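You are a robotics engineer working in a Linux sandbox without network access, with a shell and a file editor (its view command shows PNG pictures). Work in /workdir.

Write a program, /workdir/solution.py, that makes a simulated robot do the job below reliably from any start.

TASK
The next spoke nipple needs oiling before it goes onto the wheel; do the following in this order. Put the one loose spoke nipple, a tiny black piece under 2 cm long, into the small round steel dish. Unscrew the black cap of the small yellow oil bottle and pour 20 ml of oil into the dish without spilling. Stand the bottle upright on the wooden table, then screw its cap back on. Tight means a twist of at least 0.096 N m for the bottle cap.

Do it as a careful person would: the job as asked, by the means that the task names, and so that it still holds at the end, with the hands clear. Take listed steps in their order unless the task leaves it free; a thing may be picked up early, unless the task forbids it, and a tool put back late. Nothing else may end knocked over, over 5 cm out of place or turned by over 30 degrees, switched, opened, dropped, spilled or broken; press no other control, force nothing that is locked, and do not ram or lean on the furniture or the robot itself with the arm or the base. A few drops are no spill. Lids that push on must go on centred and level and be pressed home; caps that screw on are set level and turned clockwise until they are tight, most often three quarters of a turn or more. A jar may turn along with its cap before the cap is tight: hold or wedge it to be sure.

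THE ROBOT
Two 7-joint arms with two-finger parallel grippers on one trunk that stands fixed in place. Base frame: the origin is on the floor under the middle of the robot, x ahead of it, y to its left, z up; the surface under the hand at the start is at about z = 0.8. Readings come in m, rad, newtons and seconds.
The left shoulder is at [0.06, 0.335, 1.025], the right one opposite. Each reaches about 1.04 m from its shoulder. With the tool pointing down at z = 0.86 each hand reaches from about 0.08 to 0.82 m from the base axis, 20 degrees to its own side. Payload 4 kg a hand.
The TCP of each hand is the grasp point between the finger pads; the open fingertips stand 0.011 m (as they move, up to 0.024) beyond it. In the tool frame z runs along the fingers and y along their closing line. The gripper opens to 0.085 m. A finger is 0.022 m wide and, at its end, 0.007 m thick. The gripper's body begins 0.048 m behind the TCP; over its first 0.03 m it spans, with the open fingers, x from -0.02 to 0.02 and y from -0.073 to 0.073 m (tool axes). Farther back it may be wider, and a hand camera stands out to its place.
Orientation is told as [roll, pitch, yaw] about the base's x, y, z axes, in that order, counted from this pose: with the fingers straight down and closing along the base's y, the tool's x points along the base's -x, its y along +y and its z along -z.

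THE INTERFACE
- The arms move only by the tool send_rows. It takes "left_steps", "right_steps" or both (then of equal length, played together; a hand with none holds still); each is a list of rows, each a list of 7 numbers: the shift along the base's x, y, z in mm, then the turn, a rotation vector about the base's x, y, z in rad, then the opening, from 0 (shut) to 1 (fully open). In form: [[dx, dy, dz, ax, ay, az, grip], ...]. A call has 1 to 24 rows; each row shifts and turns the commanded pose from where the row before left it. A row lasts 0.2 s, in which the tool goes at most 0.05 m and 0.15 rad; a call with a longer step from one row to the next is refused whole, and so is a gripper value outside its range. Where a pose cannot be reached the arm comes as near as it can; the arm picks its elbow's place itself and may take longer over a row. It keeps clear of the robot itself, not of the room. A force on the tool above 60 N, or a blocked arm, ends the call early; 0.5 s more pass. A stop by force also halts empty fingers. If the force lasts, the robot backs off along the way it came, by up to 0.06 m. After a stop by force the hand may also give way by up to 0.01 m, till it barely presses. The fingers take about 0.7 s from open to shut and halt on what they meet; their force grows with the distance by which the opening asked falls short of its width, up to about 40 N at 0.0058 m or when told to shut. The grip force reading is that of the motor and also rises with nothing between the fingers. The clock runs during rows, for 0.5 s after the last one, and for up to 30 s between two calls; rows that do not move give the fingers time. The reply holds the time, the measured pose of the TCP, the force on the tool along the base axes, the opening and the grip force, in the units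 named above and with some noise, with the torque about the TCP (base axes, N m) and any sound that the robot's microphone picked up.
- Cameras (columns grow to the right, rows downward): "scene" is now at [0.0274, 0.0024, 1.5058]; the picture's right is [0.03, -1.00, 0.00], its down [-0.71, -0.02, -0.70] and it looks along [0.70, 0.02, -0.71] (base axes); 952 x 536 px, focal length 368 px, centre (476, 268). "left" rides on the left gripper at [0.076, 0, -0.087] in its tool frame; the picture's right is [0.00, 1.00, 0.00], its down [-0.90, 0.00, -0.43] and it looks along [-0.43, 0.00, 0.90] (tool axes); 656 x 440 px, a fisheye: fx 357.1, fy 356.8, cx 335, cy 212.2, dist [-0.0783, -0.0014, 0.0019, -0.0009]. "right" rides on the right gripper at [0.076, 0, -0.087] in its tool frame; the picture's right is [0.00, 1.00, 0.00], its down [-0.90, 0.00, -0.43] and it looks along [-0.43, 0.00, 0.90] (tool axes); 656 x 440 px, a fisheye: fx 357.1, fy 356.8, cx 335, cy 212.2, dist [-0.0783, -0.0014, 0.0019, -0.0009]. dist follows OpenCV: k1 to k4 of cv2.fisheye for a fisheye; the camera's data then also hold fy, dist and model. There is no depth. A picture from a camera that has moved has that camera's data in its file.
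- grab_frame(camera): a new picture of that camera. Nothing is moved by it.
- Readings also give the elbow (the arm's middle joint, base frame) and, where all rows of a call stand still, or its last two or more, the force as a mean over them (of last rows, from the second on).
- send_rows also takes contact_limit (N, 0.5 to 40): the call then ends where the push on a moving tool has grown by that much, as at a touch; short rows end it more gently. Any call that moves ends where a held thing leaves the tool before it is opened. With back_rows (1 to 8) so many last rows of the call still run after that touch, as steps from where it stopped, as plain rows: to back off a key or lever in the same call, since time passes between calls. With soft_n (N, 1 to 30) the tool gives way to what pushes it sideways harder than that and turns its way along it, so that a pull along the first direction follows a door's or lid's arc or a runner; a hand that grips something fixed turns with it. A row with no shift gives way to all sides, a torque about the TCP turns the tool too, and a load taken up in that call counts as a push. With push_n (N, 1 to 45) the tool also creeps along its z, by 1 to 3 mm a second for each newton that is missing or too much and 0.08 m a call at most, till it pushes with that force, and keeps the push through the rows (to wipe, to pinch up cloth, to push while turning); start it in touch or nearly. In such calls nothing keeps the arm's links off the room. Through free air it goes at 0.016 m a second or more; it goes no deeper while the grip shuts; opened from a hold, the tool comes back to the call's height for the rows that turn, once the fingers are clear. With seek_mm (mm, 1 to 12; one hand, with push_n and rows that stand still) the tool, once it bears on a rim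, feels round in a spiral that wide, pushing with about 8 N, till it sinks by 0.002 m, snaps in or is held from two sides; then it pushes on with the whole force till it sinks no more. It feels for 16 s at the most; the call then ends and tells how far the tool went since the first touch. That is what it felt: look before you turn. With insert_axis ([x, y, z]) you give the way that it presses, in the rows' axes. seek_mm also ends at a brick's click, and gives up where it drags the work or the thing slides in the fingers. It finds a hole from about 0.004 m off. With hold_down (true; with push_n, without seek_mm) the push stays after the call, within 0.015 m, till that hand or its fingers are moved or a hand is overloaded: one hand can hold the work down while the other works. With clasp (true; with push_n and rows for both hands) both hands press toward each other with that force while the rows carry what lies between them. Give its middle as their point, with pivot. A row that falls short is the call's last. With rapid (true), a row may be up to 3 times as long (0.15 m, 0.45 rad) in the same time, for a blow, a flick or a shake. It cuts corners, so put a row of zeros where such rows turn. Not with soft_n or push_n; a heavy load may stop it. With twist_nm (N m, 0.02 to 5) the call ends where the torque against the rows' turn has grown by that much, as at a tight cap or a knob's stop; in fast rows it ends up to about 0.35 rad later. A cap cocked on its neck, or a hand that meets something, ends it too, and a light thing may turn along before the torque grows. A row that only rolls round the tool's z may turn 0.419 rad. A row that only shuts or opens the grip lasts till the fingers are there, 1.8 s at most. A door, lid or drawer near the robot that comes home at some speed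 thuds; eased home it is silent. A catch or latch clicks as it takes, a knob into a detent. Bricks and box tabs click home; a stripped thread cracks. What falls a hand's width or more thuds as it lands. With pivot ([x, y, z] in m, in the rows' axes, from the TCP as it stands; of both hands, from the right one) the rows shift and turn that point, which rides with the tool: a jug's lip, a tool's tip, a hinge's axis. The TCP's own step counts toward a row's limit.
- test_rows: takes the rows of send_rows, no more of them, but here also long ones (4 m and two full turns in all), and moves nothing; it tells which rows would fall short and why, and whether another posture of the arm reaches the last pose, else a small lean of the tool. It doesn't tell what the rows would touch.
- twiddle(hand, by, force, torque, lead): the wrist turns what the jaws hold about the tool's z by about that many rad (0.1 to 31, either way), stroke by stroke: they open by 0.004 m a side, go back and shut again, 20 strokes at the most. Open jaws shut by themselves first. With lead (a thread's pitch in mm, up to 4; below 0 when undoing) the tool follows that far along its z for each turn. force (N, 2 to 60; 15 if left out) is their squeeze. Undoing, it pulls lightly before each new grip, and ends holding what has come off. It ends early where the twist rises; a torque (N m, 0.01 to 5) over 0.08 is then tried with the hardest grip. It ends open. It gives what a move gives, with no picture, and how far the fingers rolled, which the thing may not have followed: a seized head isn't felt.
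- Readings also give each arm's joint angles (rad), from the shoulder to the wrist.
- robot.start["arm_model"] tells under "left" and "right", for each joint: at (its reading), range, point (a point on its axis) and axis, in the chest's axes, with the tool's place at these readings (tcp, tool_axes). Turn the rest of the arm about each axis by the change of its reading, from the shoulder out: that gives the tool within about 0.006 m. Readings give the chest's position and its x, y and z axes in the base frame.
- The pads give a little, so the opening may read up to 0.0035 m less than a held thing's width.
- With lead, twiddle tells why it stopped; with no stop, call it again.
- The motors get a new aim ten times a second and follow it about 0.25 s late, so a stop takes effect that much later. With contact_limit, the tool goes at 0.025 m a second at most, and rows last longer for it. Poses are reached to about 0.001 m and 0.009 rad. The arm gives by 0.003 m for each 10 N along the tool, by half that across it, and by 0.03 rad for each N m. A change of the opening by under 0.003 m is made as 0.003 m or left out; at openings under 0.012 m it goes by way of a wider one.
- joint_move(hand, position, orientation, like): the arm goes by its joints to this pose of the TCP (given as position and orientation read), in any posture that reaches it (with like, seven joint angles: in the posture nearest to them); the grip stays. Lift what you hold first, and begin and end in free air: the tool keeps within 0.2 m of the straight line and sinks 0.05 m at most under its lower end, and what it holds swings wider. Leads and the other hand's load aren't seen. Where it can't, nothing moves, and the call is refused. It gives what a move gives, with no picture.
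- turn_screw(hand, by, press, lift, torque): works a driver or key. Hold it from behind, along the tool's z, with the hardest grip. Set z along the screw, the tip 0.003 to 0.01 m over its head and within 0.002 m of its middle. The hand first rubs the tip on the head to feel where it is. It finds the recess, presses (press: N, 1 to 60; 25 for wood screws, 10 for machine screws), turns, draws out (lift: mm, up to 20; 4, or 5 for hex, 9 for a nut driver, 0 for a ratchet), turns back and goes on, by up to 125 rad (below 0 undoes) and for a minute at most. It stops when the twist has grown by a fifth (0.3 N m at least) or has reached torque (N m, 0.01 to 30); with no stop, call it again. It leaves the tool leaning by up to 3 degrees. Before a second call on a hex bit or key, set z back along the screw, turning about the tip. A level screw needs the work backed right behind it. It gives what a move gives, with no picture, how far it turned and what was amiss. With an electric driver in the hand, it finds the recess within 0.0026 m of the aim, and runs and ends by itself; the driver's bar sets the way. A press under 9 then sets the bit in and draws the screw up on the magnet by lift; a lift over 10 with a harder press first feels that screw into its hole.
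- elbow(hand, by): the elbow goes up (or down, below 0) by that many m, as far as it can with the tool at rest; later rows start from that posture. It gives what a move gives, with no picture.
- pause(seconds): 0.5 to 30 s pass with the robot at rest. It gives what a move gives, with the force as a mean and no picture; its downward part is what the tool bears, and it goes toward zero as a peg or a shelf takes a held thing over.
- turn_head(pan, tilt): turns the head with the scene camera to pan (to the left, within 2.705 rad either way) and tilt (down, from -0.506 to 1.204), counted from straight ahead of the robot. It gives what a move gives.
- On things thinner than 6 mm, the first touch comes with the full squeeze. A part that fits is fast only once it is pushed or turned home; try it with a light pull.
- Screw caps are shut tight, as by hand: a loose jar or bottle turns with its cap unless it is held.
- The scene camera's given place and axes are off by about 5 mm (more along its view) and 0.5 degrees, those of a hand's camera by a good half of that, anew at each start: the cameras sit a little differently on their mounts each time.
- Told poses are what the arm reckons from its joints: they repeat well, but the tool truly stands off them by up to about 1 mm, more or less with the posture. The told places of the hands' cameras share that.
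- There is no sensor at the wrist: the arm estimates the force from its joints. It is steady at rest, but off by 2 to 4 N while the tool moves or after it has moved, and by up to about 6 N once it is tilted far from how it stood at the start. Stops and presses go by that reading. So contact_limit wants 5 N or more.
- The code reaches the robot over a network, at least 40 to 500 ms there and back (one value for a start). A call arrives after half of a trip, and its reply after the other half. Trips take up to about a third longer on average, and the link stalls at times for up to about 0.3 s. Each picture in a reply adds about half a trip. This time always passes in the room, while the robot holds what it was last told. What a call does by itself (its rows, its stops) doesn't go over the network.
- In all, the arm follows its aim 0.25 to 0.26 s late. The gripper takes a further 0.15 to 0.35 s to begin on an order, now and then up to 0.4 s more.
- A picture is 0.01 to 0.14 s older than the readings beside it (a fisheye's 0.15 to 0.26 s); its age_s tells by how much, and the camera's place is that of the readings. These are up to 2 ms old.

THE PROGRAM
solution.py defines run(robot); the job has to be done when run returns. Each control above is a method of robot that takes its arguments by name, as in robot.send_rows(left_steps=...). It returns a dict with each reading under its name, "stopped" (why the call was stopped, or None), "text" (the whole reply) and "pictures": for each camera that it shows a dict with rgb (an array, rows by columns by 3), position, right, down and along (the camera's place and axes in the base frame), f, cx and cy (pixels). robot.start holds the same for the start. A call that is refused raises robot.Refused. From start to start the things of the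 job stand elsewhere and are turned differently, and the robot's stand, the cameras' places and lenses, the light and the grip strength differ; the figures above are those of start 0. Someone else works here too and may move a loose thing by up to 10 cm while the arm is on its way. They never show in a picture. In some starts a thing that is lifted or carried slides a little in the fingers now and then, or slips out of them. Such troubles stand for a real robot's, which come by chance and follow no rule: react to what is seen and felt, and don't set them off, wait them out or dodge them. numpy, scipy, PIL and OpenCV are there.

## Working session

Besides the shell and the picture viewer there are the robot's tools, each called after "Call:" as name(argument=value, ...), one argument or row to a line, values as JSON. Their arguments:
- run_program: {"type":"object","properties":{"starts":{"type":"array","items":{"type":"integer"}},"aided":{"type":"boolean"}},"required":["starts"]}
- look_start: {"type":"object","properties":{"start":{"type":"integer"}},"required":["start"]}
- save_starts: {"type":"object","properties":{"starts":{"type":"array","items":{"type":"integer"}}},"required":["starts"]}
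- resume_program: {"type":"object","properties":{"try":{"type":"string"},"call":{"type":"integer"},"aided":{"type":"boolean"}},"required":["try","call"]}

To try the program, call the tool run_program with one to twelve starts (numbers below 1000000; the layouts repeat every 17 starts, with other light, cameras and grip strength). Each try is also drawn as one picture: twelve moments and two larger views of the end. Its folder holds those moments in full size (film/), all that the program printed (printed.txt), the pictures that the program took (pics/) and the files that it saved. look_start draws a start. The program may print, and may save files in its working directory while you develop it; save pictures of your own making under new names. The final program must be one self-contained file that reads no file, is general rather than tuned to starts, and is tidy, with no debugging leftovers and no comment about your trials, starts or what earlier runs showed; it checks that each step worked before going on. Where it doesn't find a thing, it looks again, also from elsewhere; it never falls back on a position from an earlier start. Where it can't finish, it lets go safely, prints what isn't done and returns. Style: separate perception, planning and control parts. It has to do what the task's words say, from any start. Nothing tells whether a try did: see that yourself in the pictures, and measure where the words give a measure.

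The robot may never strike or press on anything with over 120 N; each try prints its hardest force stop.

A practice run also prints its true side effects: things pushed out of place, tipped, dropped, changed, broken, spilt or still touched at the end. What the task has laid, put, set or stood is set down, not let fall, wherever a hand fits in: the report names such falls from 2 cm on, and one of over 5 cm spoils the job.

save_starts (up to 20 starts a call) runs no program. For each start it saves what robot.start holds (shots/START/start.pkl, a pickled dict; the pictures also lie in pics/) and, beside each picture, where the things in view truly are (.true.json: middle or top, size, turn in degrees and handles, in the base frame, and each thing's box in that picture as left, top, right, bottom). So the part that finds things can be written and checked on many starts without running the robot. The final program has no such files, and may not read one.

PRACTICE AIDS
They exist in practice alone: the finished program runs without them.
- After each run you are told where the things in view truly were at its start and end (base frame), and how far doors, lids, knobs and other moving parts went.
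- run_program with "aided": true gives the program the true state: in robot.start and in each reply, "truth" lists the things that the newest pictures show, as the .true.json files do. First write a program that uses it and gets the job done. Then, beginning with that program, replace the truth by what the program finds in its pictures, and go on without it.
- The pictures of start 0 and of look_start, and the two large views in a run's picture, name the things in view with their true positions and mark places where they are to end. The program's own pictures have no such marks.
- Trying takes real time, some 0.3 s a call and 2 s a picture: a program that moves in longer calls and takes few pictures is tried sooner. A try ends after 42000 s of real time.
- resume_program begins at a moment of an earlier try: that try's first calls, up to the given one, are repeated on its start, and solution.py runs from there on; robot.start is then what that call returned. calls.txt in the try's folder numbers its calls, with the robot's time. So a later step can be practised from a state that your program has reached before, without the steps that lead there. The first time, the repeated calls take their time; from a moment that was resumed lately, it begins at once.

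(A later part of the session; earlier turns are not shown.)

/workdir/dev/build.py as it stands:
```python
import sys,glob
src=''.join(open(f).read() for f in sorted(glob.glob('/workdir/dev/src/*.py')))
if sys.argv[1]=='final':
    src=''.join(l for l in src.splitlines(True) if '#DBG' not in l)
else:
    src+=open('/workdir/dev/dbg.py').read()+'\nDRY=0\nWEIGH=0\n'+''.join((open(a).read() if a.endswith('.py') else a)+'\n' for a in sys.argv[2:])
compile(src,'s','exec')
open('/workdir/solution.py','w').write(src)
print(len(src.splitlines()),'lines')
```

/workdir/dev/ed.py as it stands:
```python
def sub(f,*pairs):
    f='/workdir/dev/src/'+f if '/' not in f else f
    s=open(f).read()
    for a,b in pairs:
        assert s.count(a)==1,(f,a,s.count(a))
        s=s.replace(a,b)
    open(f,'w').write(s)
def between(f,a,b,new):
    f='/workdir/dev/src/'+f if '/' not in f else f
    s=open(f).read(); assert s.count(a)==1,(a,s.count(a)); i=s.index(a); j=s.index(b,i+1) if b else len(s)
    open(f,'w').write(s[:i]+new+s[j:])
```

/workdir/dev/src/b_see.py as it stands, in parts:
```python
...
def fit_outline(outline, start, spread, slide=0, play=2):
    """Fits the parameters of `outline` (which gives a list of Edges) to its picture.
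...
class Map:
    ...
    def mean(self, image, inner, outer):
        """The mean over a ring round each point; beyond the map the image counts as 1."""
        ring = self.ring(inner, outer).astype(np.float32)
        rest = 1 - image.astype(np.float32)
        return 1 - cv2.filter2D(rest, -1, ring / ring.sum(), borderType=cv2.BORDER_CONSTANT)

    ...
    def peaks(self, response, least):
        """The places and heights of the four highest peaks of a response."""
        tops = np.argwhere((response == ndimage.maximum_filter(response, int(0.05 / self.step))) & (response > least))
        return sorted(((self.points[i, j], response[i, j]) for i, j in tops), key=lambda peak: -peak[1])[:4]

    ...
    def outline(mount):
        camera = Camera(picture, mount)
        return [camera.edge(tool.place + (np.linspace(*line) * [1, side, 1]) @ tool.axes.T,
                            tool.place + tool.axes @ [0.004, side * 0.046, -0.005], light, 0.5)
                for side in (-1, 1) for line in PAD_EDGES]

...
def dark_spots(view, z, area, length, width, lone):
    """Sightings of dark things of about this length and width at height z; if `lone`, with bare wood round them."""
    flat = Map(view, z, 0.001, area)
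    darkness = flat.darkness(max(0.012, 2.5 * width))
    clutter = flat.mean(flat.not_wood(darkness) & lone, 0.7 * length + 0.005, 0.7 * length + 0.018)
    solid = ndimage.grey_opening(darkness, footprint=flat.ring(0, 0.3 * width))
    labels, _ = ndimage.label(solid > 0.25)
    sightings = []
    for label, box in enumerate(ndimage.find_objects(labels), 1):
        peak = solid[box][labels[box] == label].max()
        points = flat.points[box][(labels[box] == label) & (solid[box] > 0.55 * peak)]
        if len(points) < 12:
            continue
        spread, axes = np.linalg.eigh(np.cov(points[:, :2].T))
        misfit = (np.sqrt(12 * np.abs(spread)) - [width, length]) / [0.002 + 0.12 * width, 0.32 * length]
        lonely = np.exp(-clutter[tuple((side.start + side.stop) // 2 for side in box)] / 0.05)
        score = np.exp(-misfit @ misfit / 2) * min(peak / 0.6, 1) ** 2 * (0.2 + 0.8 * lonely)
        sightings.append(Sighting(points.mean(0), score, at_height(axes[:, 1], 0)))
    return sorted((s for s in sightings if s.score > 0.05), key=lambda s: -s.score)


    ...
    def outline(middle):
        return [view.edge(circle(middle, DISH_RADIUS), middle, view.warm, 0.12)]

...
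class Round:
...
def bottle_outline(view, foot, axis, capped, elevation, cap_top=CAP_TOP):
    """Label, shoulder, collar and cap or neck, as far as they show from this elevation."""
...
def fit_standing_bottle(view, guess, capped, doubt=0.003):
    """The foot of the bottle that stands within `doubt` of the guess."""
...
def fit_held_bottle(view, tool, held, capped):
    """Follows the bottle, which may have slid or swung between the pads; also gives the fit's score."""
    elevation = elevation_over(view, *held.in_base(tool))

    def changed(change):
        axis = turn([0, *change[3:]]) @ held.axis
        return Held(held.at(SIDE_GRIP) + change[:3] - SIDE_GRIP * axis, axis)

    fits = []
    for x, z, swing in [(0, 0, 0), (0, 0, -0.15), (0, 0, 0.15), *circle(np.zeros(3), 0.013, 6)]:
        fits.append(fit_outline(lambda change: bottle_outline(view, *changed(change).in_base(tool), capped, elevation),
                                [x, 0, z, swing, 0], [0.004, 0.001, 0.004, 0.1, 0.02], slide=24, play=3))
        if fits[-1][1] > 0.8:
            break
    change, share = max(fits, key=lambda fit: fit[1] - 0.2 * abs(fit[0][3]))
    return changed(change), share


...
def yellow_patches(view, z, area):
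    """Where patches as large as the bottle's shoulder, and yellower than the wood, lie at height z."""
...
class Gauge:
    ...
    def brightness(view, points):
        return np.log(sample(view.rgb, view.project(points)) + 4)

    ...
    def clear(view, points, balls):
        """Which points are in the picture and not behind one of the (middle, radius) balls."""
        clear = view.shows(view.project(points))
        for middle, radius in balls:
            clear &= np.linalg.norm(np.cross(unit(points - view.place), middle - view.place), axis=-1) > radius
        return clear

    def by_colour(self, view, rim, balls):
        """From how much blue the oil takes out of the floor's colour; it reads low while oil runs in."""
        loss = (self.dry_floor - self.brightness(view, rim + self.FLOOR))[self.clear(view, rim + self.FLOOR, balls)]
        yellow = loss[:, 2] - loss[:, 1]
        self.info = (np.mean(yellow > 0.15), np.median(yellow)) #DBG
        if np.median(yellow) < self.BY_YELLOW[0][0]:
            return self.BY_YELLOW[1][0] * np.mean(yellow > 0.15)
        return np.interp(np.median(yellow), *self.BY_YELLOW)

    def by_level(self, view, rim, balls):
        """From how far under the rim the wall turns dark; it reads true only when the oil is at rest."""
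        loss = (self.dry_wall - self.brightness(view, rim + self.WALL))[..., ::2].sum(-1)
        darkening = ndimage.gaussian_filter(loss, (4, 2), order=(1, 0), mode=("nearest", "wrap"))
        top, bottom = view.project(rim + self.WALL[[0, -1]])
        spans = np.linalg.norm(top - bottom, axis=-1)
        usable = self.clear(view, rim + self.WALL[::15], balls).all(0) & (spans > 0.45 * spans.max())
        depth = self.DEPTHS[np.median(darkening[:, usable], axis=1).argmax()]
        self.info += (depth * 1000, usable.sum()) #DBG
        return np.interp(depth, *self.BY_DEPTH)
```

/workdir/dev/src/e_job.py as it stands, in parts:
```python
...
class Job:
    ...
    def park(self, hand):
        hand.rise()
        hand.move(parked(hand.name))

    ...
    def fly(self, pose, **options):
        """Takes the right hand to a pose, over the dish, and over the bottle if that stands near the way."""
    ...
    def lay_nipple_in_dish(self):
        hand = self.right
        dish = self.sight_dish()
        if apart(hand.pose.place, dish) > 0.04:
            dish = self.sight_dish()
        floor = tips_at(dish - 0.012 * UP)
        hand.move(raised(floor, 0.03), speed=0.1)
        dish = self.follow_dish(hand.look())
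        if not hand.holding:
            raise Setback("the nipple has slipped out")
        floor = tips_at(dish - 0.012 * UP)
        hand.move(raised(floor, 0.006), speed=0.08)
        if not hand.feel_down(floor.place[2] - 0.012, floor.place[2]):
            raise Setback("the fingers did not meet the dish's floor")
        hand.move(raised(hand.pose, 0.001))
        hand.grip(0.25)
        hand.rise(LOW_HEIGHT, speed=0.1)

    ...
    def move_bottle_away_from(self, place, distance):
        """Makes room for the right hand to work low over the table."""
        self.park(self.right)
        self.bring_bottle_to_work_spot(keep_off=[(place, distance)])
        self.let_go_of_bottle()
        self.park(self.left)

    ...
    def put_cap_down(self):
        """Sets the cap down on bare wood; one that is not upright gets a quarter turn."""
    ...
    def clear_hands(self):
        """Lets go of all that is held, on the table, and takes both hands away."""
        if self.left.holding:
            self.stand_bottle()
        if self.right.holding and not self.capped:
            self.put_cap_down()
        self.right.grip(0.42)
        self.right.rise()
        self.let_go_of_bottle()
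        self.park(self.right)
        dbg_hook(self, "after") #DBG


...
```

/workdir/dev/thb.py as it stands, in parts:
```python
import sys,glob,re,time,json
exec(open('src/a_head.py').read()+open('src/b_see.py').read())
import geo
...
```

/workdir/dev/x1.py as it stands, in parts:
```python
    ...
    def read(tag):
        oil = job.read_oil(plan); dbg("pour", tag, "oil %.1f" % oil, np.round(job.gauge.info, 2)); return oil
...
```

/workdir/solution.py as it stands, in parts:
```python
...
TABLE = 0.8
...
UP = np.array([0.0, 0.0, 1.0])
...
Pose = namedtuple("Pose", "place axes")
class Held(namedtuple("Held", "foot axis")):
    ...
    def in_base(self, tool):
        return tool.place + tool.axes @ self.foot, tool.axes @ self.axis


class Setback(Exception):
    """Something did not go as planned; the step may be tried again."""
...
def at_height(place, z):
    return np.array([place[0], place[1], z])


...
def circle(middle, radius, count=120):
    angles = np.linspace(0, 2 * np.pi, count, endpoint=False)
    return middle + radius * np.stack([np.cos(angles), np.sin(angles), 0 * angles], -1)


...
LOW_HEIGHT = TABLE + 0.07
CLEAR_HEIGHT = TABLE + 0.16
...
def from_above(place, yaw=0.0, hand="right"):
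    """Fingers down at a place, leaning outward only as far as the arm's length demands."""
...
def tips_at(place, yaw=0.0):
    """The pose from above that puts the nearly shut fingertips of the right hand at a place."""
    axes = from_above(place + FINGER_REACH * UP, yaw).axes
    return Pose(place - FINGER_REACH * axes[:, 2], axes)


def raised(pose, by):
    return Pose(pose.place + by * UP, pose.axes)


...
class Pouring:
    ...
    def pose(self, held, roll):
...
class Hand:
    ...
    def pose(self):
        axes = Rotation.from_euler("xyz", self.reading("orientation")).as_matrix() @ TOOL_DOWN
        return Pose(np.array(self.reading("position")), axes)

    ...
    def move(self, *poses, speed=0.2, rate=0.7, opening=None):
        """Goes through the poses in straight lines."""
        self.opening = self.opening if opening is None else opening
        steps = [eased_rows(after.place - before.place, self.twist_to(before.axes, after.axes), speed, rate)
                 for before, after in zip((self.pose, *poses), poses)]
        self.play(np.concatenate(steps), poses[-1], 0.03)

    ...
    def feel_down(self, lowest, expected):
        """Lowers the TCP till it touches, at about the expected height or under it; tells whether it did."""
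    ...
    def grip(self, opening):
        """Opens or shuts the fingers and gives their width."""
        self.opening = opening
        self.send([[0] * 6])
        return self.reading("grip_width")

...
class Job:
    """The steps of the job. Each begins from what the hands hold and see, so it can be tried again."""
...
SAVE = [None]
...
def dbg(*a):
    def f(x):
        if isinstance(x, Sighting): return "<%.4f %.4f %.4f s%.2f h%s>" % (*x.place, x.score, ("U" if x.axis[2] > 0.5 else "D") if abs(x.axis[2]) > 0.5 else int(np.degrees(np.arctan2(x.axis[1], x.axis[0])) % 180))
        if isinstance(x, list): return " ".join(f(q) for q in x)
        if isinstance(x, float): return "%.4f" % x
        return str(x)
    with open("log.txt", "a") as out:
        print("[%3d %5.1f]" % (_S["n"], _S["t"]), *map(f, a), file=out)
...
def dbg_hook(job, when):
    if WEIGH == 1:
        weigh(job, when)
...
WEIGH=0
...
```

```bash
cd /workdir/dev; cat > t_.py <<'E'
from ed import *
sub('b_see.py',
('''        loss = (self.dry_floor - self.brightness(view, rim + self.FLOOR))[self.clear(view, rim + self.FLOOR, balls)]
''','''        usable = self.clear(view, rim + self.FLOOR, balls)
        if usable.mean() < 0.1:
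            raise Setback("the dish's floor is hidden")
        loss = (self.dry_floor - self.brightness(view, rim + self.FLOOR))[usable]
'''),
('''(spans > 0.45 * spans.max())
''','''(spans > 0.45 * spans.max())
        if not usable.any():
            raise Setback("the dish's wall is hidden")
'''),
('''        tops = np.argwhere((response == ndimage.maximum_filter(response, int(0.05 / self.step))) & (response > least))
''','''        highest_around = ndimage.maximum_filter(response, int(0.05 / self.step))
        tops = np.argwhere((response == highest_around) & (response > least))
'''),
('''    sightings = []
    fits = [fit_standing_bottle(view, place, capped, doubt=0.012) for place in yellow_patches(view, TABLE + 0.063, area)]
''','''    sightings, patches = [], yellow_patches(view, TABLE + 0.063, area)
    fits = [fit_standing_bottle(view, place, capped, doubt=0.012) for place in patches]
'''))
sub('e_job.py',
('''        floor = tips_at(dish - 0.012 * UP)
        hand.move(raised(floor, 0.006), speed=0.08)
        if not hand.feel_down(floor.place[2] - 0.012, floor.place[2]):
            raise Setback("the fingers did not meet the dish's floor")
''','''        self.lay_nipple_at(dish - 0.012 * UP)

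    def lay_nipple_at(self, place):
        hand, floor = self.right, tips_at(place)
        self.fly(raised(floor, 0.006), speed=0.08)
        if not hand.feel_down(floor.place[2] - 0.012, floor.place[2]):
            raise Setback("the fingers met nothing to lay the nipple on")
'''),
('''        floor = tips_at(dish - 0.012 * UP)
        hand.move(raised(floor, 0.03), speed=0.1)
''','''        hand.move(tips_at(dish + 0.018 * UP), speed=0.1)
'''),
('''        if self.right.holding and not self.capped:
            self.put_cap_down()
''','''        if self.right.holding and not self.capped:
            self.put_cap_down()
        elif self.right.holding and self.cap is None:
            self.lay_nipple_at(at_height(self.places["nipple"], TABLE))
'''),
('''        self.park(self.right)
        dbg_hook(self, "after") #DBG
''','''        self.park(self.right)
        dbg_hook(self, "after") #DBG
        self.park(self.left)
'''))
E
python3 t_.py; python3 build.py final; cd ..; python3 -m pyflakes solution.py 2>&1 | head; awk 'length>120{print FILENAME": "FNR": "length}' solution.py; python3 - <<'E'
import ast,re
s=open('/workdir/solution.py').read(); t=ast.parse(s)
names=[n.name for n in ast.walk(t) if isinstance(n,(ast.FunctionDef,ast.ClassDef))]+re.findall(r'^\s*([A-Z_]{3,}) =',s,re.M)+re.findall(r'self\.(\w+)(?:,| =)',s)
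print([n for n in set(names) if len(re.findall(r'\b%s\b'%n,s))<2]); print(re.findall(r'dbg|DBG|truth|SAVE|WEIGH|open\(',s))
E
sed -n '/^# The job/,$p' solution.py
```

```text
1506 lines
python3.13: No module named pyflakes
solution.py: 508: 121
[]
[]
# The job
# ======================================================================================

CLEAR_SCORE = {"nipple": 0.3, "dish": 0.45, "bottle": 0.6, "cap": 0.55}
OIL_WANTED = 20.0
FIRST_DOSE = 10.5
TIGHTENING = 0.2
THREAD_PITCH = 2.5
DRY_ROLL = np.radians(65)
GREATEST_ROLL = np.radians(140)


class Job:
    """The steps of the job. Each begins from what the hands hold and see, so it can be tried again."""

    def __init__(self, robot):
        self.rig = Rig(robot)
        self.left, self.right = Hand(self.rig, "left", 1.7 * BOTTLE_RADIUS), Hand(self.rig, "right", 0.0025)
        pictures = robot.start["pictures"]
        self.views = [hand.view(pictures[hand.name]) for hand in (self.left, self.right)]
        self.free = np.concatenate([bare_wood(view) for view in self.views])
        self.views.append(View(pictures["scene"]))
        self.places = {}
        self.nipple_lifted, self.capped = False, True
        self.bottle = self.cap = None
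        self.spot = self.seated_cap_top = None
        self.gauge, self.oil, self.roll = None, 0.0, DRY_ROLL

    # ---------------------------------------------------------------- finding things

    def see(self, thing, view, area=WORK_AREA, lone=True):
        if thing == "bottle":
            return see_bottle(view, area, self.capped)
        if thing == "dish":
            return see_dish(view, area)
        if thing == "cap":
            return see_cap(view, area)
        return see_nipple(view, area, lone)

    def likely_places(self, thing, hand):
        """Where a thing was last seen, then where it shows in new pictures from one lookout after another."""
        if thing in self.places:
            yield self.places[thing]
        for lookout in (None,) + LOOKOUTS[hand.name]:
            if lookout:
                hand.rise()
                hand.move(from_above(at_height(lookout, 1.06), hand=hand.name))
                self.views = [hand.look(), View(self.rig.picture("scene"))]
            elif thing in self.places:
                self.views = [self.left.look(), self.right.look(), View(self.rig.picture("scene"))]
            sightings = [s for view in self.views for s in self.see(thing, view) if within_reach(hand.name, s.place)]
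            for sighting in agree(sightings)[:2]:
                if sighting.score > 0.35:
                    yield sighting.place

    def roughly(self, thing, hand):
        """The best known place of a thing."""
        for place in self.likely_places(thing, hand):
            self.places[thing] = place
            return place
        raise Setback(f"the {thing} is nowhere to be seen")

    def locate(self, thing, hand, go_near):
        """Takes the hand to each likely place of a thing till its camera shows the thing clearly."""
        for place in self.likely_places(thing, hand):
            go_near(place)
            sighting = self.sight(thing, hand.look(), place)
            if sighting:
                return sighting
        raise Setback(f"the {thing} is nowhere to be seen")

    def sight(self, thing, view, near):
        """Notes and gives a clear sighting of a thing near a place, or None."""
        sightings = self.see(thing, view, around(near, 0.16))
        if not sightings or sightings[0].score < CLEAR_SCORE[thing]:
            return None
        self.places[thing] = sightings[0].place
        return sightings[0]

    def confirm(self, thing, view):
        """Sights a thing once more, where it was seen just before."""
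        place = self.places[thing]
        sightings = self.see(thing, view, around(place, 0.07), lone=False)
        for sighting in sightings:
            if apart(sighting.place, place) < 0.012 and sighting.score > 0.6 * CLEAR_SCORE[thing]:
                self.places[thing] = sighting.place
                return sighting
        raise Setback(f"the {thing} is no longer where it was")

    def follow_dish(self, view):
        """The dish's rim, near where it was seen just before."""
        dish = fit_dish(view, self.places["dish"], slide=9)
        if dish.score < 0.3:
            raise Setback("the dish is no longer where it was")
        self.places["dish"] = dish.place
        return dish.place

    def park(self, hand):
        hand.rise()
        hand.move(parked(hand.name))

    def get_ready(self):
        """Brings both arms into the postures that leave their wrists most room."""
        for hand in (self.left, self.right):
            hand.rise(1.04)
            hand.take_posture(parked(hand.name), PARKED_JOINTS[hand.name])

    def fly(self, pose, **options):
        """Takes the right hand to a pose, over the dish, and over the bottle if that stands near the way."""
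        start, over = self.right.pose, []
        if apart(start.place, pose.place) > 0.012:
            near = apart_from_line(self.places["bottle"], start.place, pose.place) < 0.20
            height = CLEAR_HEIGHT if near else LOW_HEIGHT
            over = [raised(end, height - end.place[2]) for end in (start, pose) if end.place[2] < height - 0.005]
        self.right.move(*over, pose, **options)

    # ---------------------------------------------------------------- the nipple

    def put_nipple_in_dish(self):
        nipple, dish = self.roughly("nipple", self.right), self.roughly("dish", self.right)
        if min(apart([nipple, dish], self.roughly("bottle", self.left))) < 0.10:
            self.move_bottle_away_from(nipple, 0.10)
        if not self.right.holding:
            if self.nipple_lifted and self.nipple_lies_in_dish():
                return
            self.pick_up_nipple()
        self.lay_nipple_in_dish()
        if not self.nipple_lies_in_dish():
            raise Setback("the nipple is not in the dish")

    def pick_up_nipple(self):
        hand = self.right
        nipple = self.locate("nipple", hand, lambda place: self.fly(from_above(at_height(place, CLEAR_HEIGHT))))
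        for height in (0.05, 0.018):
            yaw = pinch_yaw(nipple, self.places["dish"])
            self.fly(tips_at(at_height(nipple.place, TABLE + height), yaw), opening=0.28)
            nipple = self.confirm("nipple", hand.look())
        hand.pinch(tips_at(at_height(nipple.place, TABLE), yaw), clearance=0.001)
        self.nipple_lifted = True
        hand.rise(LOW_HEIGHT, speed=0.1)

    def sight_dish(self):
        """The dish, from where the right hand's camera sees all of it past the fingers."""
        def go_near(place):
            self.fly(from_above(at_height(place, TABLE + 0.077) + [0.02, 0, 0]), speed=0.15)

        return self.locate("dish", self.right, go_near).place

    def lay_nipple_in_dish(self):
        hand = self.right
        dish = self.sight_dish()
        if apart(hand.pose.place, dish) > 0.04:
            dish = self.sight_dish()
        hand.move(tips_at(dish + 0.018 * UP), speed=0.1)
        dish = self.follow_dish(hand.look())
        if not hand.holding:
            raise Setback("the nipple has slipped out")
        self.lay_nipple_at(dish - 0.012 * UP)

    def lay_nipple_at(self, place):
        hand, floor = self.right, tips_at(place)
        self.fly(raised(floor, 0.006), speed=0.08)
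        if not hand.feel_down(floor.place[2] - 0.012, floor.place[2]):
            raise Setback("the fingers met nothing to lay the nipple on")
        hand.move(raised(hand.pose, 0.001))
        hand.grip(0.25)
        hand.rise(LOW_HEIGHT, speed=0.1)

    def nipple_lies_in_dish(self):
        self.right.opening = 1.0
        dish = self.sight_dish()
        return shows_nipple_in_dish(self.right.newest_view, dish)

    # ---------------------------------------------------------------- the bottle

    def let_go_of_bottle(self):
        """Opens the left hand and takes it back along its fingers and up."""
        hand = self.left
        if hand.opening < 1:
            hand.grip(1.0)
        if hand.pose.place[2] < TABLE + NECK_TOP + 0.015:
            hand.move(Pose(hand.pose.place - 0.07 * hand.pose.axes[:, 2], hand.pose.axes), speed=0.12)
        hand.rise()

    def take_bottle(self):
        hand, dish = self.left, self.places["dish"]

        def go_near(place):
            hand.move(from_the_side(place, side_yaw(place, dish)[0], back=0.12, up=0.08))

        self.let_go_of_bottle()
        bottle = self.locate("bottle", hand, go_near)
        yaw = side_yaw(bottle.place, dish)[0]
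        hand.move(from_the_side(bottle.place, yaw, back=0.12, up=0.08), from_the_side(bottle.place, yaw, back=0.06))
        bottle = self.confirm("bottle", hand.look())
        hand.move(from_the_side(bottle.place, yaw), speed=0.1)
        self.close_on_bottle(yaw)

    def close_on_bottle(self, yaw):
        """With the open fingers round the standing bottle: centres them on it and shuts them."""
        hand = self.left
        bottle = fit_standing_bottle(hand.look(), self.places["bottle"], self.capped, doubt=0.006)
        if bottle.score < 0.5:
            raise Setback("the bottle is not between the fingers")
        grasp = from_the_side(bottle.place, yaw)
        if np.linalg.norm(grasp.place - hand.pose.place) > 0.0012:
            hand.settle(grasp)
        if abs(hand.grip(0.0) - 2 * BOTTLE_RADIUS) > 0.005:
            hand.grip(1.0)
            raise Setback("the fingers missed the bottle")
        view = hand.look()
        self.places["bottle"] = foot = fit_standing_bottle(view, bottle.place, self.capped).place
        self.bottle = Held.from_base(hand.pose, foot)
        if self.capped and self.seated_cap_top is None:
            self.seated_cap_top = measure_cap_top(view, foot)

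    def bottle_sits_well(self):
        """Measures anew how the bottle sits in the left hand; tells whether it can be poured like this."""
        if not self.left.holding:
            raise Setback("the bottle has slipped out")
        held, score = fit_held_bottle(self.left.look(), self.left.pose, self.bottle, self.capped)
        slid = np.linalg.norm(held.at(SIDE_GRIP) - self.bottle.at(SIDE_GRIP))
        if score > 0.6:
            self.bottle = held
        return score > 0.6 and slid < 0.01

    def stand_bottle_at(self, spot):
        """Carries the bottle to a spot, sets it down, lets it stand free and takes hold of it again."""
        hand = self.left
        yaw = side_yaw(spot, self.places["dish"])[0]
        axes = facing(yaw, SIDE_LEAN)
        hand.move(upright(self.bottle, axes, at_height(spot, TABLE + 0.04)), speed=0.15, rate=0.5)
        margin = 0.008 if self.bottle_sits_well() else 0.02
        down = upright(self.bottle, axes, at_height(spot, TABLE))
        hand.move(raised(down, margin), speed=0.1)
        if not hand.feel_down(down.place[2] - 0.012, down.place[2]):
            raise Setback("the bottle did not meet the table")
        self.places["bottle"] = spot
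        hand.grip(0.8)
        self.close_on_bottle(yaw)

    def choose_spot(self, near, keep_off=()):
        dish = self.places["dish"]
        self.spot = at_height(work_spot(near, dish, self.free, [(dish, 0.10), *keep_off]), TABLE)

    def bring_bottle_to_work_spot(self, keep_off=()):
        if not self.left.holding:
            self.take_bottle()
        foot = self.bottle.in_base(self.left.pose)[0]
        self.choose_spot(foot, keep_off)
        if np.linalg.norm(self.spot - foot) > 0.003:
            self.left.rise(TABLE + SIDE_GRIP + 0.035, speed=0.1)
            self.stand_bottle_at(self.spot)

    def move_bottle_away_from(self, place, distance):
        """Makes room for the right hand to work low over the table."""
        self.park(self.right)
        self.bring_bottle_to_work_spot(keep_off=[(place, distance)])
        self.let_go_of_bottle()
        self.park(self.left)

    def stand_bottle(self):
        """Leaves the bottle standing on the table, newly gripped if it was in the air or had slipped out."""
        if not self.left.holding:
            self.stand_by()
            self.take_bottle()
        elif self.bottle.in_base(self.left.pose)[0][2] > TABLE + 0.002:
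            self.choose_spot(self.spot)
            self.stand_by()
            self.stand_bottle_at(self.spot)

    # ---------------------------------------------------------------- the cap

    def over_neck(self, height):
        """A pose of the right hand from which its camera sees the neck past the fingers."""
        return from_above(at_height(self.places["bottle"], TABLE + height) + [0.012, 0, 0])

    def sight_neck(self):
        """The bottle's foot as the right hand's camera sees it."""
        bottle = fit_standing_bottle(self.right.look(), self.places["bottle"], self.capped, doubt=0.004)
        return bottle.place if bottle.score > 0.45 else self.places["bottle"]

    def around_cap(self):
        """Puts the open right fingers round the cap on the bottle."""
        hand = self.right
        hand.rise()
        hand.move(self.over_neck(0.17), self.over_neck(0.14), opening=0.42)
        grasp = from_above(at_height(self.sight_neck(), TABLE + CAP_TOP + 0.009))
        hand.move(raised(grasp, 0.022), speed=0.1)
        hand.settle(grasp)

    def unscrew_cap(self):
        hand = self.right
        if not self.left.holding and apart(hand.pose.place, PARKED["right"]) > 0.02:
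            self.park(hand)
        self.bring_bottle_to_work_spot()
        if self.capped:
            self.twist_cap_off()
        self.look_at_cap()
        if self.capped:
            raise Setback("the cap is still on the bottle")

    def twist_cap_off(self):
        self.around_cap()
        for _ in range(3):
            self.right.twiddle(-12, force=30, torque=0.6, lead=-THREAD_PITCH)
            if self.right.holding:
                self.cap, self.capped = CAP_IN_HAND, False
                return
        raise Setback("the cap has not come off")

    def look_at_cap(self):
        """Takes the right hand off the bottle and notes whether the cap is on it."""
        self.right.rise(speed=0.08)
        self.right.unwind()
        self.capped = shows_cap_on_bottle(self.left.look(), self.places["bottle"])

    def carry_cap(self, pose):
        hand = self.right
        hand.rise()
        *through, _ = past_the_dish(hand.pose.place, pose.place, self.places["dish"])
        hand.move(*(from_above(place) for place in through), pose)

    def cap_sits_well(self, view):
        """Measures anew how the cap sits in the right hand; tells whether it can be put on like this."""
        held, score = fit_held_cap(view, self.right.pose, self.cap)
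        if score > 0.5:
            self.cap = held
        return score > 0.5 and np.linalg.norm(held.foot - CAP_IN_HAND.foot) < 0.0045 and held.axis[2] < -0.998

    def set_cap_on_neck(self):
        hand = self.right
        self.carry_cap(self.over_neck(0.17))
        hand.move(self.over_neck(0.14))
        neck = at_height(self.sight_neck(), TABLE + NECK_TOP)
        if not self.cap_sits_well(hand.newest_view):
            self.put_cap_down()
            raise Setback("the cap has slid in the fingers")
        on_rim = upright(self.cap, hand.pose.axes, neck)
        hand.move(raised(on_rim, 0.008), speed=0.1)
        hand.settle(raised(on_rim, 0.003))
        rim = on_rim.place[2]
        hand.feel_down(rim - 0.014, rim)
        if hand.pose.place[2] > rim - 0.004:
            hand.send([[0] * 6] * 2, push_n=8, seek_mm=4)
        if hand.pose.place[2] > rim - 0.004 and not hand.is_held_back():
            raise Setback("the cap does not go over the neck")
        self.capped = True

    def tighten_cap(self):
        """Turns the cap clockwise; tells whether it has borne the tightening twist without giving."""
        for _ in range(5):
            rolled, why = self.right.twiddle(12, force=20, torque=TIGHTENING, lead=THREAD_PITCH)
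            if "nothing" in why or (rolled < 0.25 and "twist" in why):
                break
        return rolled < 0.25 and "twist" in why

    def screw_cap_on(self):
        hand = self.right
        if not self.capped and not hand.holding:
            self.fetch_cap()
        self.bring_bottle_to_work_spot()
        if self.capped:
            self.around_cap()
        else:
            self.set_cap_on_neck()
        tight = self.tighten_cap()
        hand.grip(0.42)
        self.look_at_cap()
        if not (self.capped and tight):
            raise Setback("the cap has not got tight")
        proud = measure_cap_top(self.left.newest_view, self.places["bottle"]) - self.seated_cap_top
        if proud > 0.0015:
            self.twist_cap_off()
            raise Setback("the cap has stuck before it was home")

    # ---------------------------------------------------------------- the cap on the table

    def put_cap_down(self):
        """Sets the cap down on bare wood; one that is not upright gets a quarter turn."""
        hand = self.right
        free = self.free[(apart(self.free, self.places["dish"]) > 0.11)
                         & (self.free[:, 1] < self.places["bottle"][1] - 0.15)]
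        if not len(free):
            raise Setback("there is no free place for the cap")
        spot = free[np.argmin(apart(free, LOOKOUTS["right"][0]))]
        down = setting_down(self.cap, spot)
        self.carry_cap(raised(down, CLEAR_HEIGHT - down.place[2]))
        hand.move(raised(down, 0.014))
        hand.feel_down(down.place[2] - 0.01, down.place[2] + 0.01)
        hand.grip(0.42)
        self.places["cap"] = spot
        hand.rise(LOW_HEIGHT, speed=0.1)

    def pick_up_cap(self):
        """Finds the cap on the table and takes it from above, whichever way up it is."""
        hand = self.right
        self.places.setdefault("cap", hand.pose.place)
        cap = self.locate("cap", hand, lambda place: self.fly(from_above(at_height(place, CLEAR_HEIGHT)), opening=1.0))
        if apart(cap.place, self.places["bottle"]) < 0.10:
            self.move_bottle_away_from(cap.place, 0.10)
        self.fly(from_above(at_height(cap.place, LOW_HEIGHT)), opening=0.42)
        cap = self.confirm("cap", hand.look())
        grasp = tips_at(at_height(cap.place, TABLE), pinch_yaw(cap, self.places["dish"]))
        if cap.axis[2] < 0.5:
            grasp = Pose(grasp.place + 0.005 * grasp.axes[:, 0], grasp.axes)
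        hand.move(raised(grasp, 0.03))
        hand.pinch(grasp, clearance=0.003)
        self.cap = Held.from_base(hand.pose, cap.place - CAP_HEIGHT / 2 * cap.axis, cap.axis)
        hand.rise(LOW_HEIGHT, speed=0.1)

    def fetch_cap(self):
        """Takes the cap from the table, tipping it over till it stands on its open end."""
        self.let_go_of_bottle()
        self.park(self.left)
        for _ in range(4):
            self.pick_up_cap()
            if self.cap.axis[2] < -0.998:
                del self.places["cap"]
                return
            self.put_cap_down()
        raise Setback("the cap does not stand upright")

    # ---------------------------------------------------------------- the oil

    def stand_by(self):
        """Takes the right hand to a place near its lookout that leaves the left hand all the room it needs."""
        plan = Pouring(self.places["dish"])
        place = at_height(plan.lookout.place, STAND_BY_HEIGHT)
        place[1] = min(place[1], self.spot[1] - 0.14, self.left.pose.place[1] - 0.10)
        self.right.rise(STAND_BY_HEIGHT)
        self.carry_cap(from_above(place, plan.yaw - np.pi / 2))

    def approach_dish(self, dish):
        """Brings the upright bottle beside the dish, and the right hand's camera to look into it."""
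        self.places["dish"], plan = dish, Pouring(dish)
        self.stand_by()
        self.left.rise(TABLE + SIDE_GRIP + 0.04, speed=0.1)
        self.left.move(plan.beside(self.bottle), speed=0.12, rate=0.4)
        self.right.move(raised(plan.lookout, STAND_BY_HEIGHT - plan.lookout.place[2]), plan.lookout)

    def pour_oil(self):
        left, right = self.left, self.right
        self.stand_bottle()
        plan = Pouring(self.locate("dish", right, self.approach_dish).place)
        if apart(right.pose.place, plan.lookout.place) > 0.01:
            plan = Pouring(self.locate("dish", right, self.approach_dish).place)
        if not self.bottle_sits_well():
            raise Setback("the bottle has slid in the fingers")
        if self.oil < 0.1:
            self.gauge = Gauge(right.newest_view, plan.dish)
        left.move(plan.pose(self.bottle, np.radians(20)), speed=0.1, rate=0.4)
        try:
            self.meter_oil(plan)
        finally:
            if left.holding:
                self.tip(plan, np.radians(20), rate=0.7)

    def tip(self, plan, roll, rate):
        """Rolls the bottle about its lip, to this angle from upright."""
        now = -turn_between(facing(plan.yaw, SIDE_LEAN), self.left.pose.axes) @ self.left.pose.axes[:, 2]
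        count = int(abs(roll - now) / (rate * ROW_TIME)) + 1
        self.left.follow([plan.pose(self.bottle, angle) for angle in np.linspace(now, roll, count + 1)[1:]])

    def look_into_dish(self, plan):
        """A new picture for the gauge, the dish's rim in it, and what may hide parts of the dish."""
        view = self.right.look()
        plan.dish = self.follow_dish(view)
        return view, plan.dish, bottle_and_fingers(self.left.pose, self.bottle)

    def tip_further(self, plan, by, rate, seconds):
        if self.roll + by > GREATEST_ROLL:
            raise Setback("the bottle gives no more oil")
        self.roll += by
        self.tip(plan, self.roll, rate)
        if seconds:
            self.rig.call("pause", seconds=seconds)

    def oil_at_rest(self, plan):
        """Stops the flow, waits for the oil to calm and gauges it."""
        self.tip(plan, self.roll - np.radians(18), rate=0.4)
        for _ in range(4):
            self.rig.call("pause", seconds=3)
            sight = self.look_into_dish(plan)
            colour, level = self.gauge.by_colour(*sight), self.gauge.by_level(*sight)
            if level > colour - 4.5:
                break
        return (colour + np.clip(level, colour - 4.5, colour + 4.5)) / 2

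    def meter_oil(self, plan):
        """Tips the bottle till most of the oil has run, then adds what is missing in small doses."""
        while self.oil < FIRST_DOSE:
            step, wait = (3, 0) if self.oil < 0.1 else (1, 0.8)
            self.tip_further(plan, np.radians(step), rate=0.4, seconds=wait)
            self.oil = self.gauge.by_colour(*self.look_into_dish(plan))
        self.rig.call("pause", seconds=2.5)
        self.oil = self.oil_at_rest(plan)
        while self.oil < OIL_WANTED - 0.35:
            self.tip_further(plan, further_roll(self.roll, OIL_WANTED - self.oil), rate=0.12, seconds=4)
            self.oil = self.oil_at_rest(plan)

    # ---------------------------------------------------------------- the whole

    def clear_hands(self):
        """Lets go of all that is held, on the table, and takes both hands away."""
        if self.left.holding:
            self.stand_bottle()
        if self.right.holding and not self.capped:
            self.put_cap_down()
        elif self.right.holding and self.cap is None:
            self.lay_nipple_at(at_height(self.places["nipple"], TABLE))
        self.right.grip(0.42)
        self.right.rise()
        self.let_go_of_bottle()
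        self.park(self.right)
        self.park(self.left)


def tried(step, attempts=5):
    """Does a step, again after each setback; tells whether it worked in the end."""
    for _ in range(attempts):
        try:
            step()
            return True
        except Setback as setback:
            print(f"Setback: {setback}.")
    return False


def run(robot):
    job = Job(robot)
    steps = (("put the nipple into the dish", job.put_nipple_in_dish),
             ("unscrew the cap", job.unscrew_cap),
             ("pour the oil", job.pour_oil),
             ("stand the bottle on the table", job.stand_bottle),
             ("screw the cap back on", job.screw_cap_on))
    tried(job.get_ready, attempts=2)
    undone = []
    for name, step in steps:
        if (undone and job.capped) or not tried(step):
            undone.append(name)
    if not tried(job.clear_hands):
        undone.append("take the hands clear")
    print(f"Not done: {'; '.join(undone)}." if undone else f"Done, with about {job.oil:.0f} ml of oil in the dish.")
```

```bash
cd /workdir/dev; sed -n 508p ../solution.py; cat > t_.py <<'E'
from ed import *
sub('b_see.py',('''    fits = []
    for x, z, swing in [(0, 0, 0), (0, 0, -0.15), (0, 0, 0.15), *circle(np.zeros(3), 0.013, 6)]:
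        fits.append(fit_outline(lambda change: bottle_outline(view, *changed(change).in_base(tool), capped, elevation),
                                [x, 0, z, swing, 0], [0.004, 0.001, 0.004, 0.1, 0.02], slide=24, play=3))
''','''    def outline(change):
        return bottle_outline(view, *changed(change).in_base(tool), capped, elevation)

    fits = []
    for x, z, swing in [(0, 0, 0), (0, 0, -0.15), (0, 0, 0.15), *circle(np.zeros(3), 0.013, 6)]:
        fits.append(fit_outline(outline, [x, 0, z, swing, 0], [0.004, 0.001, 0.004, 0.1, 0.02], slide=24, play=3))
'''))
E
python3 t_.py; cat > x4.py <<'E'
def drop(hand, o):
    hand.grip(o); hand.grip(0.0); dbg("DROPPED"); raise Setback("forced drop")
_ln = Job.lay_nipple_in_dish
def _l(self):
    if not hasattr(self, "once1"):
        self.once1 = 1
        p = self.right.pose.place; d = self.places["dish"]
        k = int(p[2] * 1e5) % 3
        self.fly(from_above(at_height(p + (0.3 + 0.2 * k) * (d - p), (CLEAR_HEIGHT, LOW_HEIGHT, CLEAR_HEIGHT)[k])))
        drop(self.right, 0.2)
    _ln(self)
Job.lay_nipple_in_dish = _l
_ts = Job.twist_cap_off
def _t(self):
    _ts(self)
    if not hasattr(self, "once"):
        self.once = 1
        k = int(self.right.pose.place[0] * 1e5) % 3
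        self.right.move(Pose(self.right.pose.place + [0, -0.003 * k, 0.03], self.right.pose.axes), speed=0.08)
        drop(self.right, 0.3)
Job.twist_cap_off = _t
E
python3 build.py dev DRY=1 x4.py
```

```text
    return sorted((fit._replace(score=fit.score * min(height / 0.8, 1)) for fit, height in fits), key=lambda s: -s.score)
1636 lines
```

Call:
run_program(
  starts=[71,72,73,76,77,81],
  aided=true,
)

```text
start 71: the program ran to its end; ended at 383 s after 198 calls; force stops 0; side effects: none; picture: runs/026_start71/film.png
truly, at the start (base frame, m): spoke nipple middle [0.507, -0.171, 0.803], turned -91.0 degrees; nipple dish middle [0.324, -0.045, 0.811], turned 73.0 degrees; oil bottle middle [0.411, 0.347, 0.846], turned -133.0 degrees; lacing table top [0.64, 0.02, 0.8], turned -90.0 degrees; bottle cap middle [0.411, 0.347, 0.888], turned -133.0 degrees; shop rag middle [0.625, 0.502, 0.801], its own corners [[0.521, 0.544, 0.801], [0.522, 0.544, 0.803], [0.721, 0.553, 0.802], [0.72, 0.555, 0.801]], 52% lying open; spoke middle [0.548, 0.094, 0.802], turned 176.0 degrees; spoke middle [0.562, 0.084, 0.802], turned 4.0 degrees; spoke middle [0.576, 0.085, 0.802], turned 177.0 degrees; spoke middle [0.589, 0.068, 0.802], turned 4.0 degrees; spoke middle [0.604, 0.097, 0.802], turned 5.0 degrees; spoke middle [0.617, 0.079, 0.802], turned 4.0 degrees; spoke middle [0.631, 0.086, 0.802], turned 177.0 degrees; spoke middle [0.645, 0.078, 0.802], turned 177.0 degrees; rim tape middle [0.78, 0.56, 0.816], turned -90.0 degrees; spoke middle [0.66, 0.072, 0.802], turned 178.0 degrees
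truly, at the end (base frame, m): 
truly, parts that move: kitchen scale tare button slides from 0 (shut) to 2 (open) mm: -0 at the start, -0 to -0 on the way, -0 at the end
Setback: forced drop.
Setback: forced drop.
Setback: the cap is nowhere to be seen.
Setback: the right hand fell short of its place.
Setback: the right hand fell short of its place.
Setback: the right hand fell short of its place.
Setback: the right hand fell short of its place.
Not done: screw the cap back on.

start 72: the program ran to its end; ended at 334 s after 189 calls; force stops 0; side effects: none; picture: runs/026_start72/film.png
truly, at the start (base frame, m): nipple dish middle [0.514, 0.13, 0.811], turned 29.0 degrees; oil bottle middle [0.373, 0.054, 0.846], turned 134.0 degrees; lacing table top [0.69, 0.02, 0.8], turned -90.0 degrees; bottle cap middle [0.373, 0.054, 0.888], turned 134.0 degrees; spoke middle [0.598, 0.094, 0.802], turned 176.0 degrees; spoke middle [0.612, 0.084, 0.802], turned 4.0 degrees; spoke middle [0.626, 0.085, 0.802], turned 177.0 degrees; spoke middle [0.639, 0.068, 0.802], turned 4.0 degrees; spoke middle [0.654, 0.097, 0.802], turned 5.0 degrees; spoke middle [0.667, 0.079, 0.802], turned 4.0 degrees; spoke middle [0.681, 0.086, 0.802], turned 177.0 degrees; spoke middle [0.695, 0.078, 0.802], turned 177.0 degrees
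truly, at the end (base frame, m): spoke nipple middle [0.519, 0.13, 0.81], turned -84.0 degrees; nipple dish middle [0.514, 0.13, 0.811], turned 29.0 degrees; oil bottle middle [0.376, 0.052, 0.846], turned 132.0 degrees; lacing table top [0.69, 0.02, 0.8], turned -90.0 degrees; shop rag middle [0.675, 0.502, 0.801], its own corners [[0.571, 0.544, 0.801], [0.572, 0.544, 0.803], [0.771, 0.553, 0.802], [0.77, 0.555, 0.801]], 52% lying open; kitchen scale tare button middle [0.495, -0.674, 0.879], slid to -0.0 (shut 0.0, open 0.002); spoke key middle [0.683, -0.482, 0.804], turned 30.0 degrees; bottle cap middle [0.376, 0.052, 0.889], turned -141.0 degrees
truly, parts that move: kitchen scale tare button slides from 0 (shut) to 2 (open) mm: -0 at the start, -0 to -0 on the way, -0 at the end
Setback: forced drop.
Setback: forced drop.
Done, with about 0 ml of oil in the dish.

start 73: the program ran to its end; ended at 70 s after 53 calls; force stops 0; side effects: none; picture: runs/026_start73/film.png
truly, at the start (base frame, m): nipple dish middle [0.407, -0.072, 0.811], turned -97.0 degrees; oil bottle middle [0.521, 0.261, 0.846], turned -54.0 degrees; lacing table top [0.69, -0.03, 0.8], turned -90.0 degrees; bottle cap middle [0.521, 0.261, 0.888], turned -54.0 degrees; spoke middle [0.598, 0.044, 0.802], turned 176.0 degrees; spoke middle [0.612, 0.034, 0.802], turned 4.0 degrees; spoke middle [0.626, 0.035, 0.802], turned 177.0 degrees; spoke middle [0.654, 0.047, 0.802], turned 5.0 degrees; spoke middle [0.639, 0.018, 0.802], turned 4.0 degrees; spoke middle [0.667, 0.029, 0.802], turned 4.0 degrees; spoke middle [0.681, 0.036, 0.802], turned 177.0 degrees; spoke middle [0.695, 0.028, 0.802], turned 177.0 degrees
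truly, at the end (base frame, m): spoke nipple middle [0.507, -0.148, 0.803], turned -81.0 degrees; nipple dish middle [0.446, -0.109, 0.811], turned -99.0 degrees; oil bottle middle [0.521, 0.261, 0.846], turned -54.0 degrees; lacing table top [0.69, -0.03, 0.8], turned -90.0 degrees; bottle cap middle [0.521, 0.261, 0.888], turned -54.0 degrees; shop rag middle [0.675, 0.452, 0.801], its own corners [[0.571, 0.494, 0.801], [0.572, 0.494, 0.803], [0.771, 0.503, 0.802], [0.77, 0.505, 0.801]], 52% lying open; spoke key middle [0.683, -0.532, 0.804], turned 30.0 degrees; kitchen scale tare button middle [0.495, -0.724, 0.879], slid to -0.0 (shut 0.0, open 0.002)
truly, parts that move: kitchen scale tare button slides from 0 (shut) to 2 (open) mm: -0 at the start, -0 to -0 on the way, -0 at the end
Setback: forced drop.
Setback: the nipple is no longer where it was.
Setback: the nipple is no longer where it was.
Setback: the nipple is no longer where it was.
Setback: the nipple is no longer where it was.
Not done: put the nipple into the dish; unscrew the cap; pour the oil; stand the bottle on the table; screw the cap back on.

start 76: the program ran to its end; ended at 346 s after 193 calls; force stops 0; side effects: none; picture: runs/026_start76/film.png
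truly, at the start (base frame, m): nipple dish middle [0.596, -0.093, 0.811], turned 17.0 degrees; oil bottle middle [0.343, 0.121, 0.846], turned 97.0 degrees; lacing table top [0.64, 0.07, 0.8], turned -90.0 degrees; bottle cap middle [0.343, 0.121, 0.888], turned 97.0 degrees; spoke middle [0.548, 0.144, 0.802], turned 176.0 degrees; spoke middle [0.562, 0.134, 0.802], turned 4.0 degrees; spoke middle [0.576, 0.135, 0.802], turned 177.0 degrees; spoke middle [0.589, 0.118, 0.802], turned 4.0 degrees; spoke middle [0.604, 0.147, 0.802], turned 5.0 degrees; spoke middle [0.617, 0.129, 0.802], turned 4.0 degrees; spoke middle [0.631, 0.136, 0.802], turned 177.0 degrees; spoke middle [0.645, 0.128, 0.802], turned 177.0 degrees; spoke middle [0.66, 0.122, 0.802], turned 178.0 degrees; spoke middle [0.674, 0.124, 0.802], turned 178.0 degrees; spoke middle [0.686, 0.133, 0.802], turned 178.0 degrees; spoke middle [0.701, 0.139, 0.802], turned 5.0 degrees
truly, at the end (base frame, m): spoke nipple middle [0.592, -0.094, 0.81], turned -94.0 degrees; nipple dish middle [0.596, -0.093, 0.811], turned 17.0 degrees; oil bottle middle [0.341, 0.122, 0.846], turned 94.0 degrees; lacing table top [0.64, 0.07, 0.8], turned -90.0 degrees; kitchen scale tare button middle [0.445, -0.624, 0.879], slid to -0.0 (shut 0.0, open 0.002); bottle cap middle [0.341, 0.122, 0.888], turned 174.0 degrees; spoke key middle [0.633, -0.432, 0.804], turned 30.0 degrees; shop rag middle [0.625, 0.552, 0.801], its own corners [[0.521, 0.594, 0.801], [0.522, 0.594, 0.803], [0.721, 0.603, 0.802], [0.72, 0.605, 0.801]], 52% lying open; spoke middle [0.548, 0.144, 0.801], turned 179.0 degrees; spoke middle [0.561, 0.134, 0.801], turned 1.0 degrees; spoke middle [0.576, 0.135, 0.802], turned 177.0 degrees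; spoke middle [0.604, 0.147, 0.802], turned 5.0 degrees; kitchen scale middle [0.5, -0.71, 0.869], turned 180.0 degrees; spoke middle [0.589, 0.118, 0.802], turned 4.0 degrees; spoke middle [0.617, 0.129, 0.802], turned 4.0 degrees; spoke middle [0.631, 0.136, 0.802], turned 177.0 degrees
truly, parts that move: kitchen scale tare button slides from 0 (shut) to 2 (open) mm: -0 at the start, -0 to -0 on the way, -0 at the end
Setback: forced drop.
Setback: forced drop.
Done, with about 0 ml of oil in the dish.

start 77: the program ran to its end; ended at 417 s after 196 calls; force stops 0; side effects: none; picture: runs/026_start77/film.png
truly, at the start (base frame, m): nipple dish middle [0.454, 0.058, 0.811], turned -156.0 degrees; oil bottle middle [0.551, 0.107, 0.846], turned 154.0 degrees; lacing table top [0.69, 0.02, 0.8], turned -90.0 degrees; bottle cap middle [0.551, 0.107, 0.888], turned 154.0 degrees; spoke middle [0.612, 0.084, 0.802], turned 4.0 degrees; spoke middle [0.598, 0.094, 0.802], turned 176.0 degrees; spoke middle [0.639, 0.068, 0.802], turned 4.0 degrees; spoke middle [0.626, 0.085, 0.802], turned 177.0 degrees; spoke middle [0.667, 0.079, 0.802], turned 4.0 degrees; spoke middle [0.654, 0.097, 0.802], turned 5.0 degrees; spoke middle [0.681, 0.086, 0.802], turned 177.0 degrees; spoke middle [0.695, 0.078, 0.802], turned 177.0 degrees; spoke middle [0.71, 0.072, 0.802], turned 178.0 degrees
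truly, at the end (base frame, m): spoke nipple middle [0.454, 0.058, 0.81], turned -88.0 degrees; nipple dish middle [0.454, 0.058, 0.811], turned -156.0 degrees; oil bottle middle [0.631, -0.12, 0.846], turned 155.0 degrees; lacing table top [0.69, 0.02, 0.8], turned -90.0 degrees; bottle cap middle [0.631, -0.12, 0.889], turned 144.0 degrees; shop rag middle [0.675, 0.502, 0.801], its own corners [[0.571, 0.544, 0.801], [0.572, 0.544, 0.803], [0.771, 0.553, 0.802], [0.77, 0.555, 0.801]], 52% lying open; kitchen scale tare button middle [0.495, -0.674, 0.879], slid to -0.0 (shut 0.0, open 0.002); spoke key middle [0.683, -0.482, 0.804], turned 30.0 degrees
truly, parts that move: kitchen scale tare button slides from 0 (shut) to 2 (open) mm: -0 at the start, -0 to -0 on the way, -0 at the end
Setback: forced drop.
Setback: the left hand was stopped in row 4 (left hand): the held thing left the tool; the commanded pose is now the measured one.
Setback: forced drop.
Done, with about 0 ml of oil in the dish.

start 81: the program ran to its end; ended at 269 s after 125 calls; force stops 0; side effects: none; picture: runs/026_start81/film.png
truly, at the start (base frame, m): spoke nipple middle [0.507, -0.121, 0.803], turned -91.0 degrees; nipple dish middle [0.407, 0.104, 0.811], turned 100.0 degrees; oil bottle middle [0.366, 0.286, 0.846], turned 70.0 degrees; lacing table top [0.64, 0.07, 0.8], turned -90.0 degrees; bottle cap middle [0.366, 0.286, 0.888], turned 70.0 degrees; shop rag middle [0.625, 0.552, 0.801], its own corners [[0.521, 0.594, 0.801], [0.522, 0.594, 0.803], [0.721, 0.603, 0.802], [0.72, 0.605, 0.801]], 52% lying open; spoke middle [0.548, 0.144, 0.802], turned 176.0 degrees; spoke middle [0.562, 0.134, 0.802], turned 4.0 degrees; spoke middle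 [0.576, 0.135, 0.802], turned 177.0 degrees; spoke middle [0.589, 0.118, 0.802], turned 4.0 degrees; spoke middle [0.604, 0.147, 0.802], turned 5.0 degrees; spoke middle [0.617, 0.129, 0.802], turned 4.0 degrees; spoke middle [0.631, 0.136, 0.802], turned 177.0 degrees; spoke middle [0.645, 0.128, 0.802], turned 177.0 degrees; spoke middle [0.66, 0.122, 0.802], turned 178.0 degrees
truly, at the end (base frame, m): spoke nipple middle [0.405, 0.105, 0.81], turned -82.0 degrees; nipple dish middle [0.407, 0.104, 0.811], turned 100.0 degrees; oil bottle middle [0.33, 0.21, 0.846], turned 69.0 degrees; lacing table top [0.64, 0.07, 0.8], turned -90.0 degrees; bottle cap middle [0.33, 0.21, 0.889], turned 166.0 degrees; kitchen scale tare button middle [0.445, -0.624, 0.879], slid to -0.0 (shut 0.0, open 0.002); spoke key middle [0.633, -0.432, 0.804], turned 30.0 degrees; shop rag middle [0.625, 0.552, 0.801], its own corners [[0.521, 0.594, 0.801], [0.522, 0.594, 0.803], [0.721, 0.603, 0.802], [0.72, 0.605, 0.801]], 52% lying open; spoke middle [0.548, 0.144, 0.802], turned 176.0 degrees; spoke middle [0.562, 0.134, 0.802], turned 4.0 degrees; spoke middle [0.576, 0.135, 0.802], turned 177.0 degrees; spoke middle [0.604, 0.147, 0.802], turned 5.0 degrees; kitchen scale middle [0.5, -0.71, 0.869], turned 180.0 degrees; spoke middle [0.589, 0.118, 0.802], turned 4.0 degrees; spoke middle [0.617, 0.129, 0.802], turned 4.0 degrees; spoke middle [0.631, 0.136, 0.802], turned 177.0 degrees
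truly, parts that move: kitchen scale tare button slides from 0 (shut) to 2 (open) mm: -0 at the start, -0 to -0 on the way, -0 at the end
Setback: forced drop.
Setback: forced drop.
Setback: the cap is still on the bottle.
Done, with about 0 ml of oil in the dish.
```

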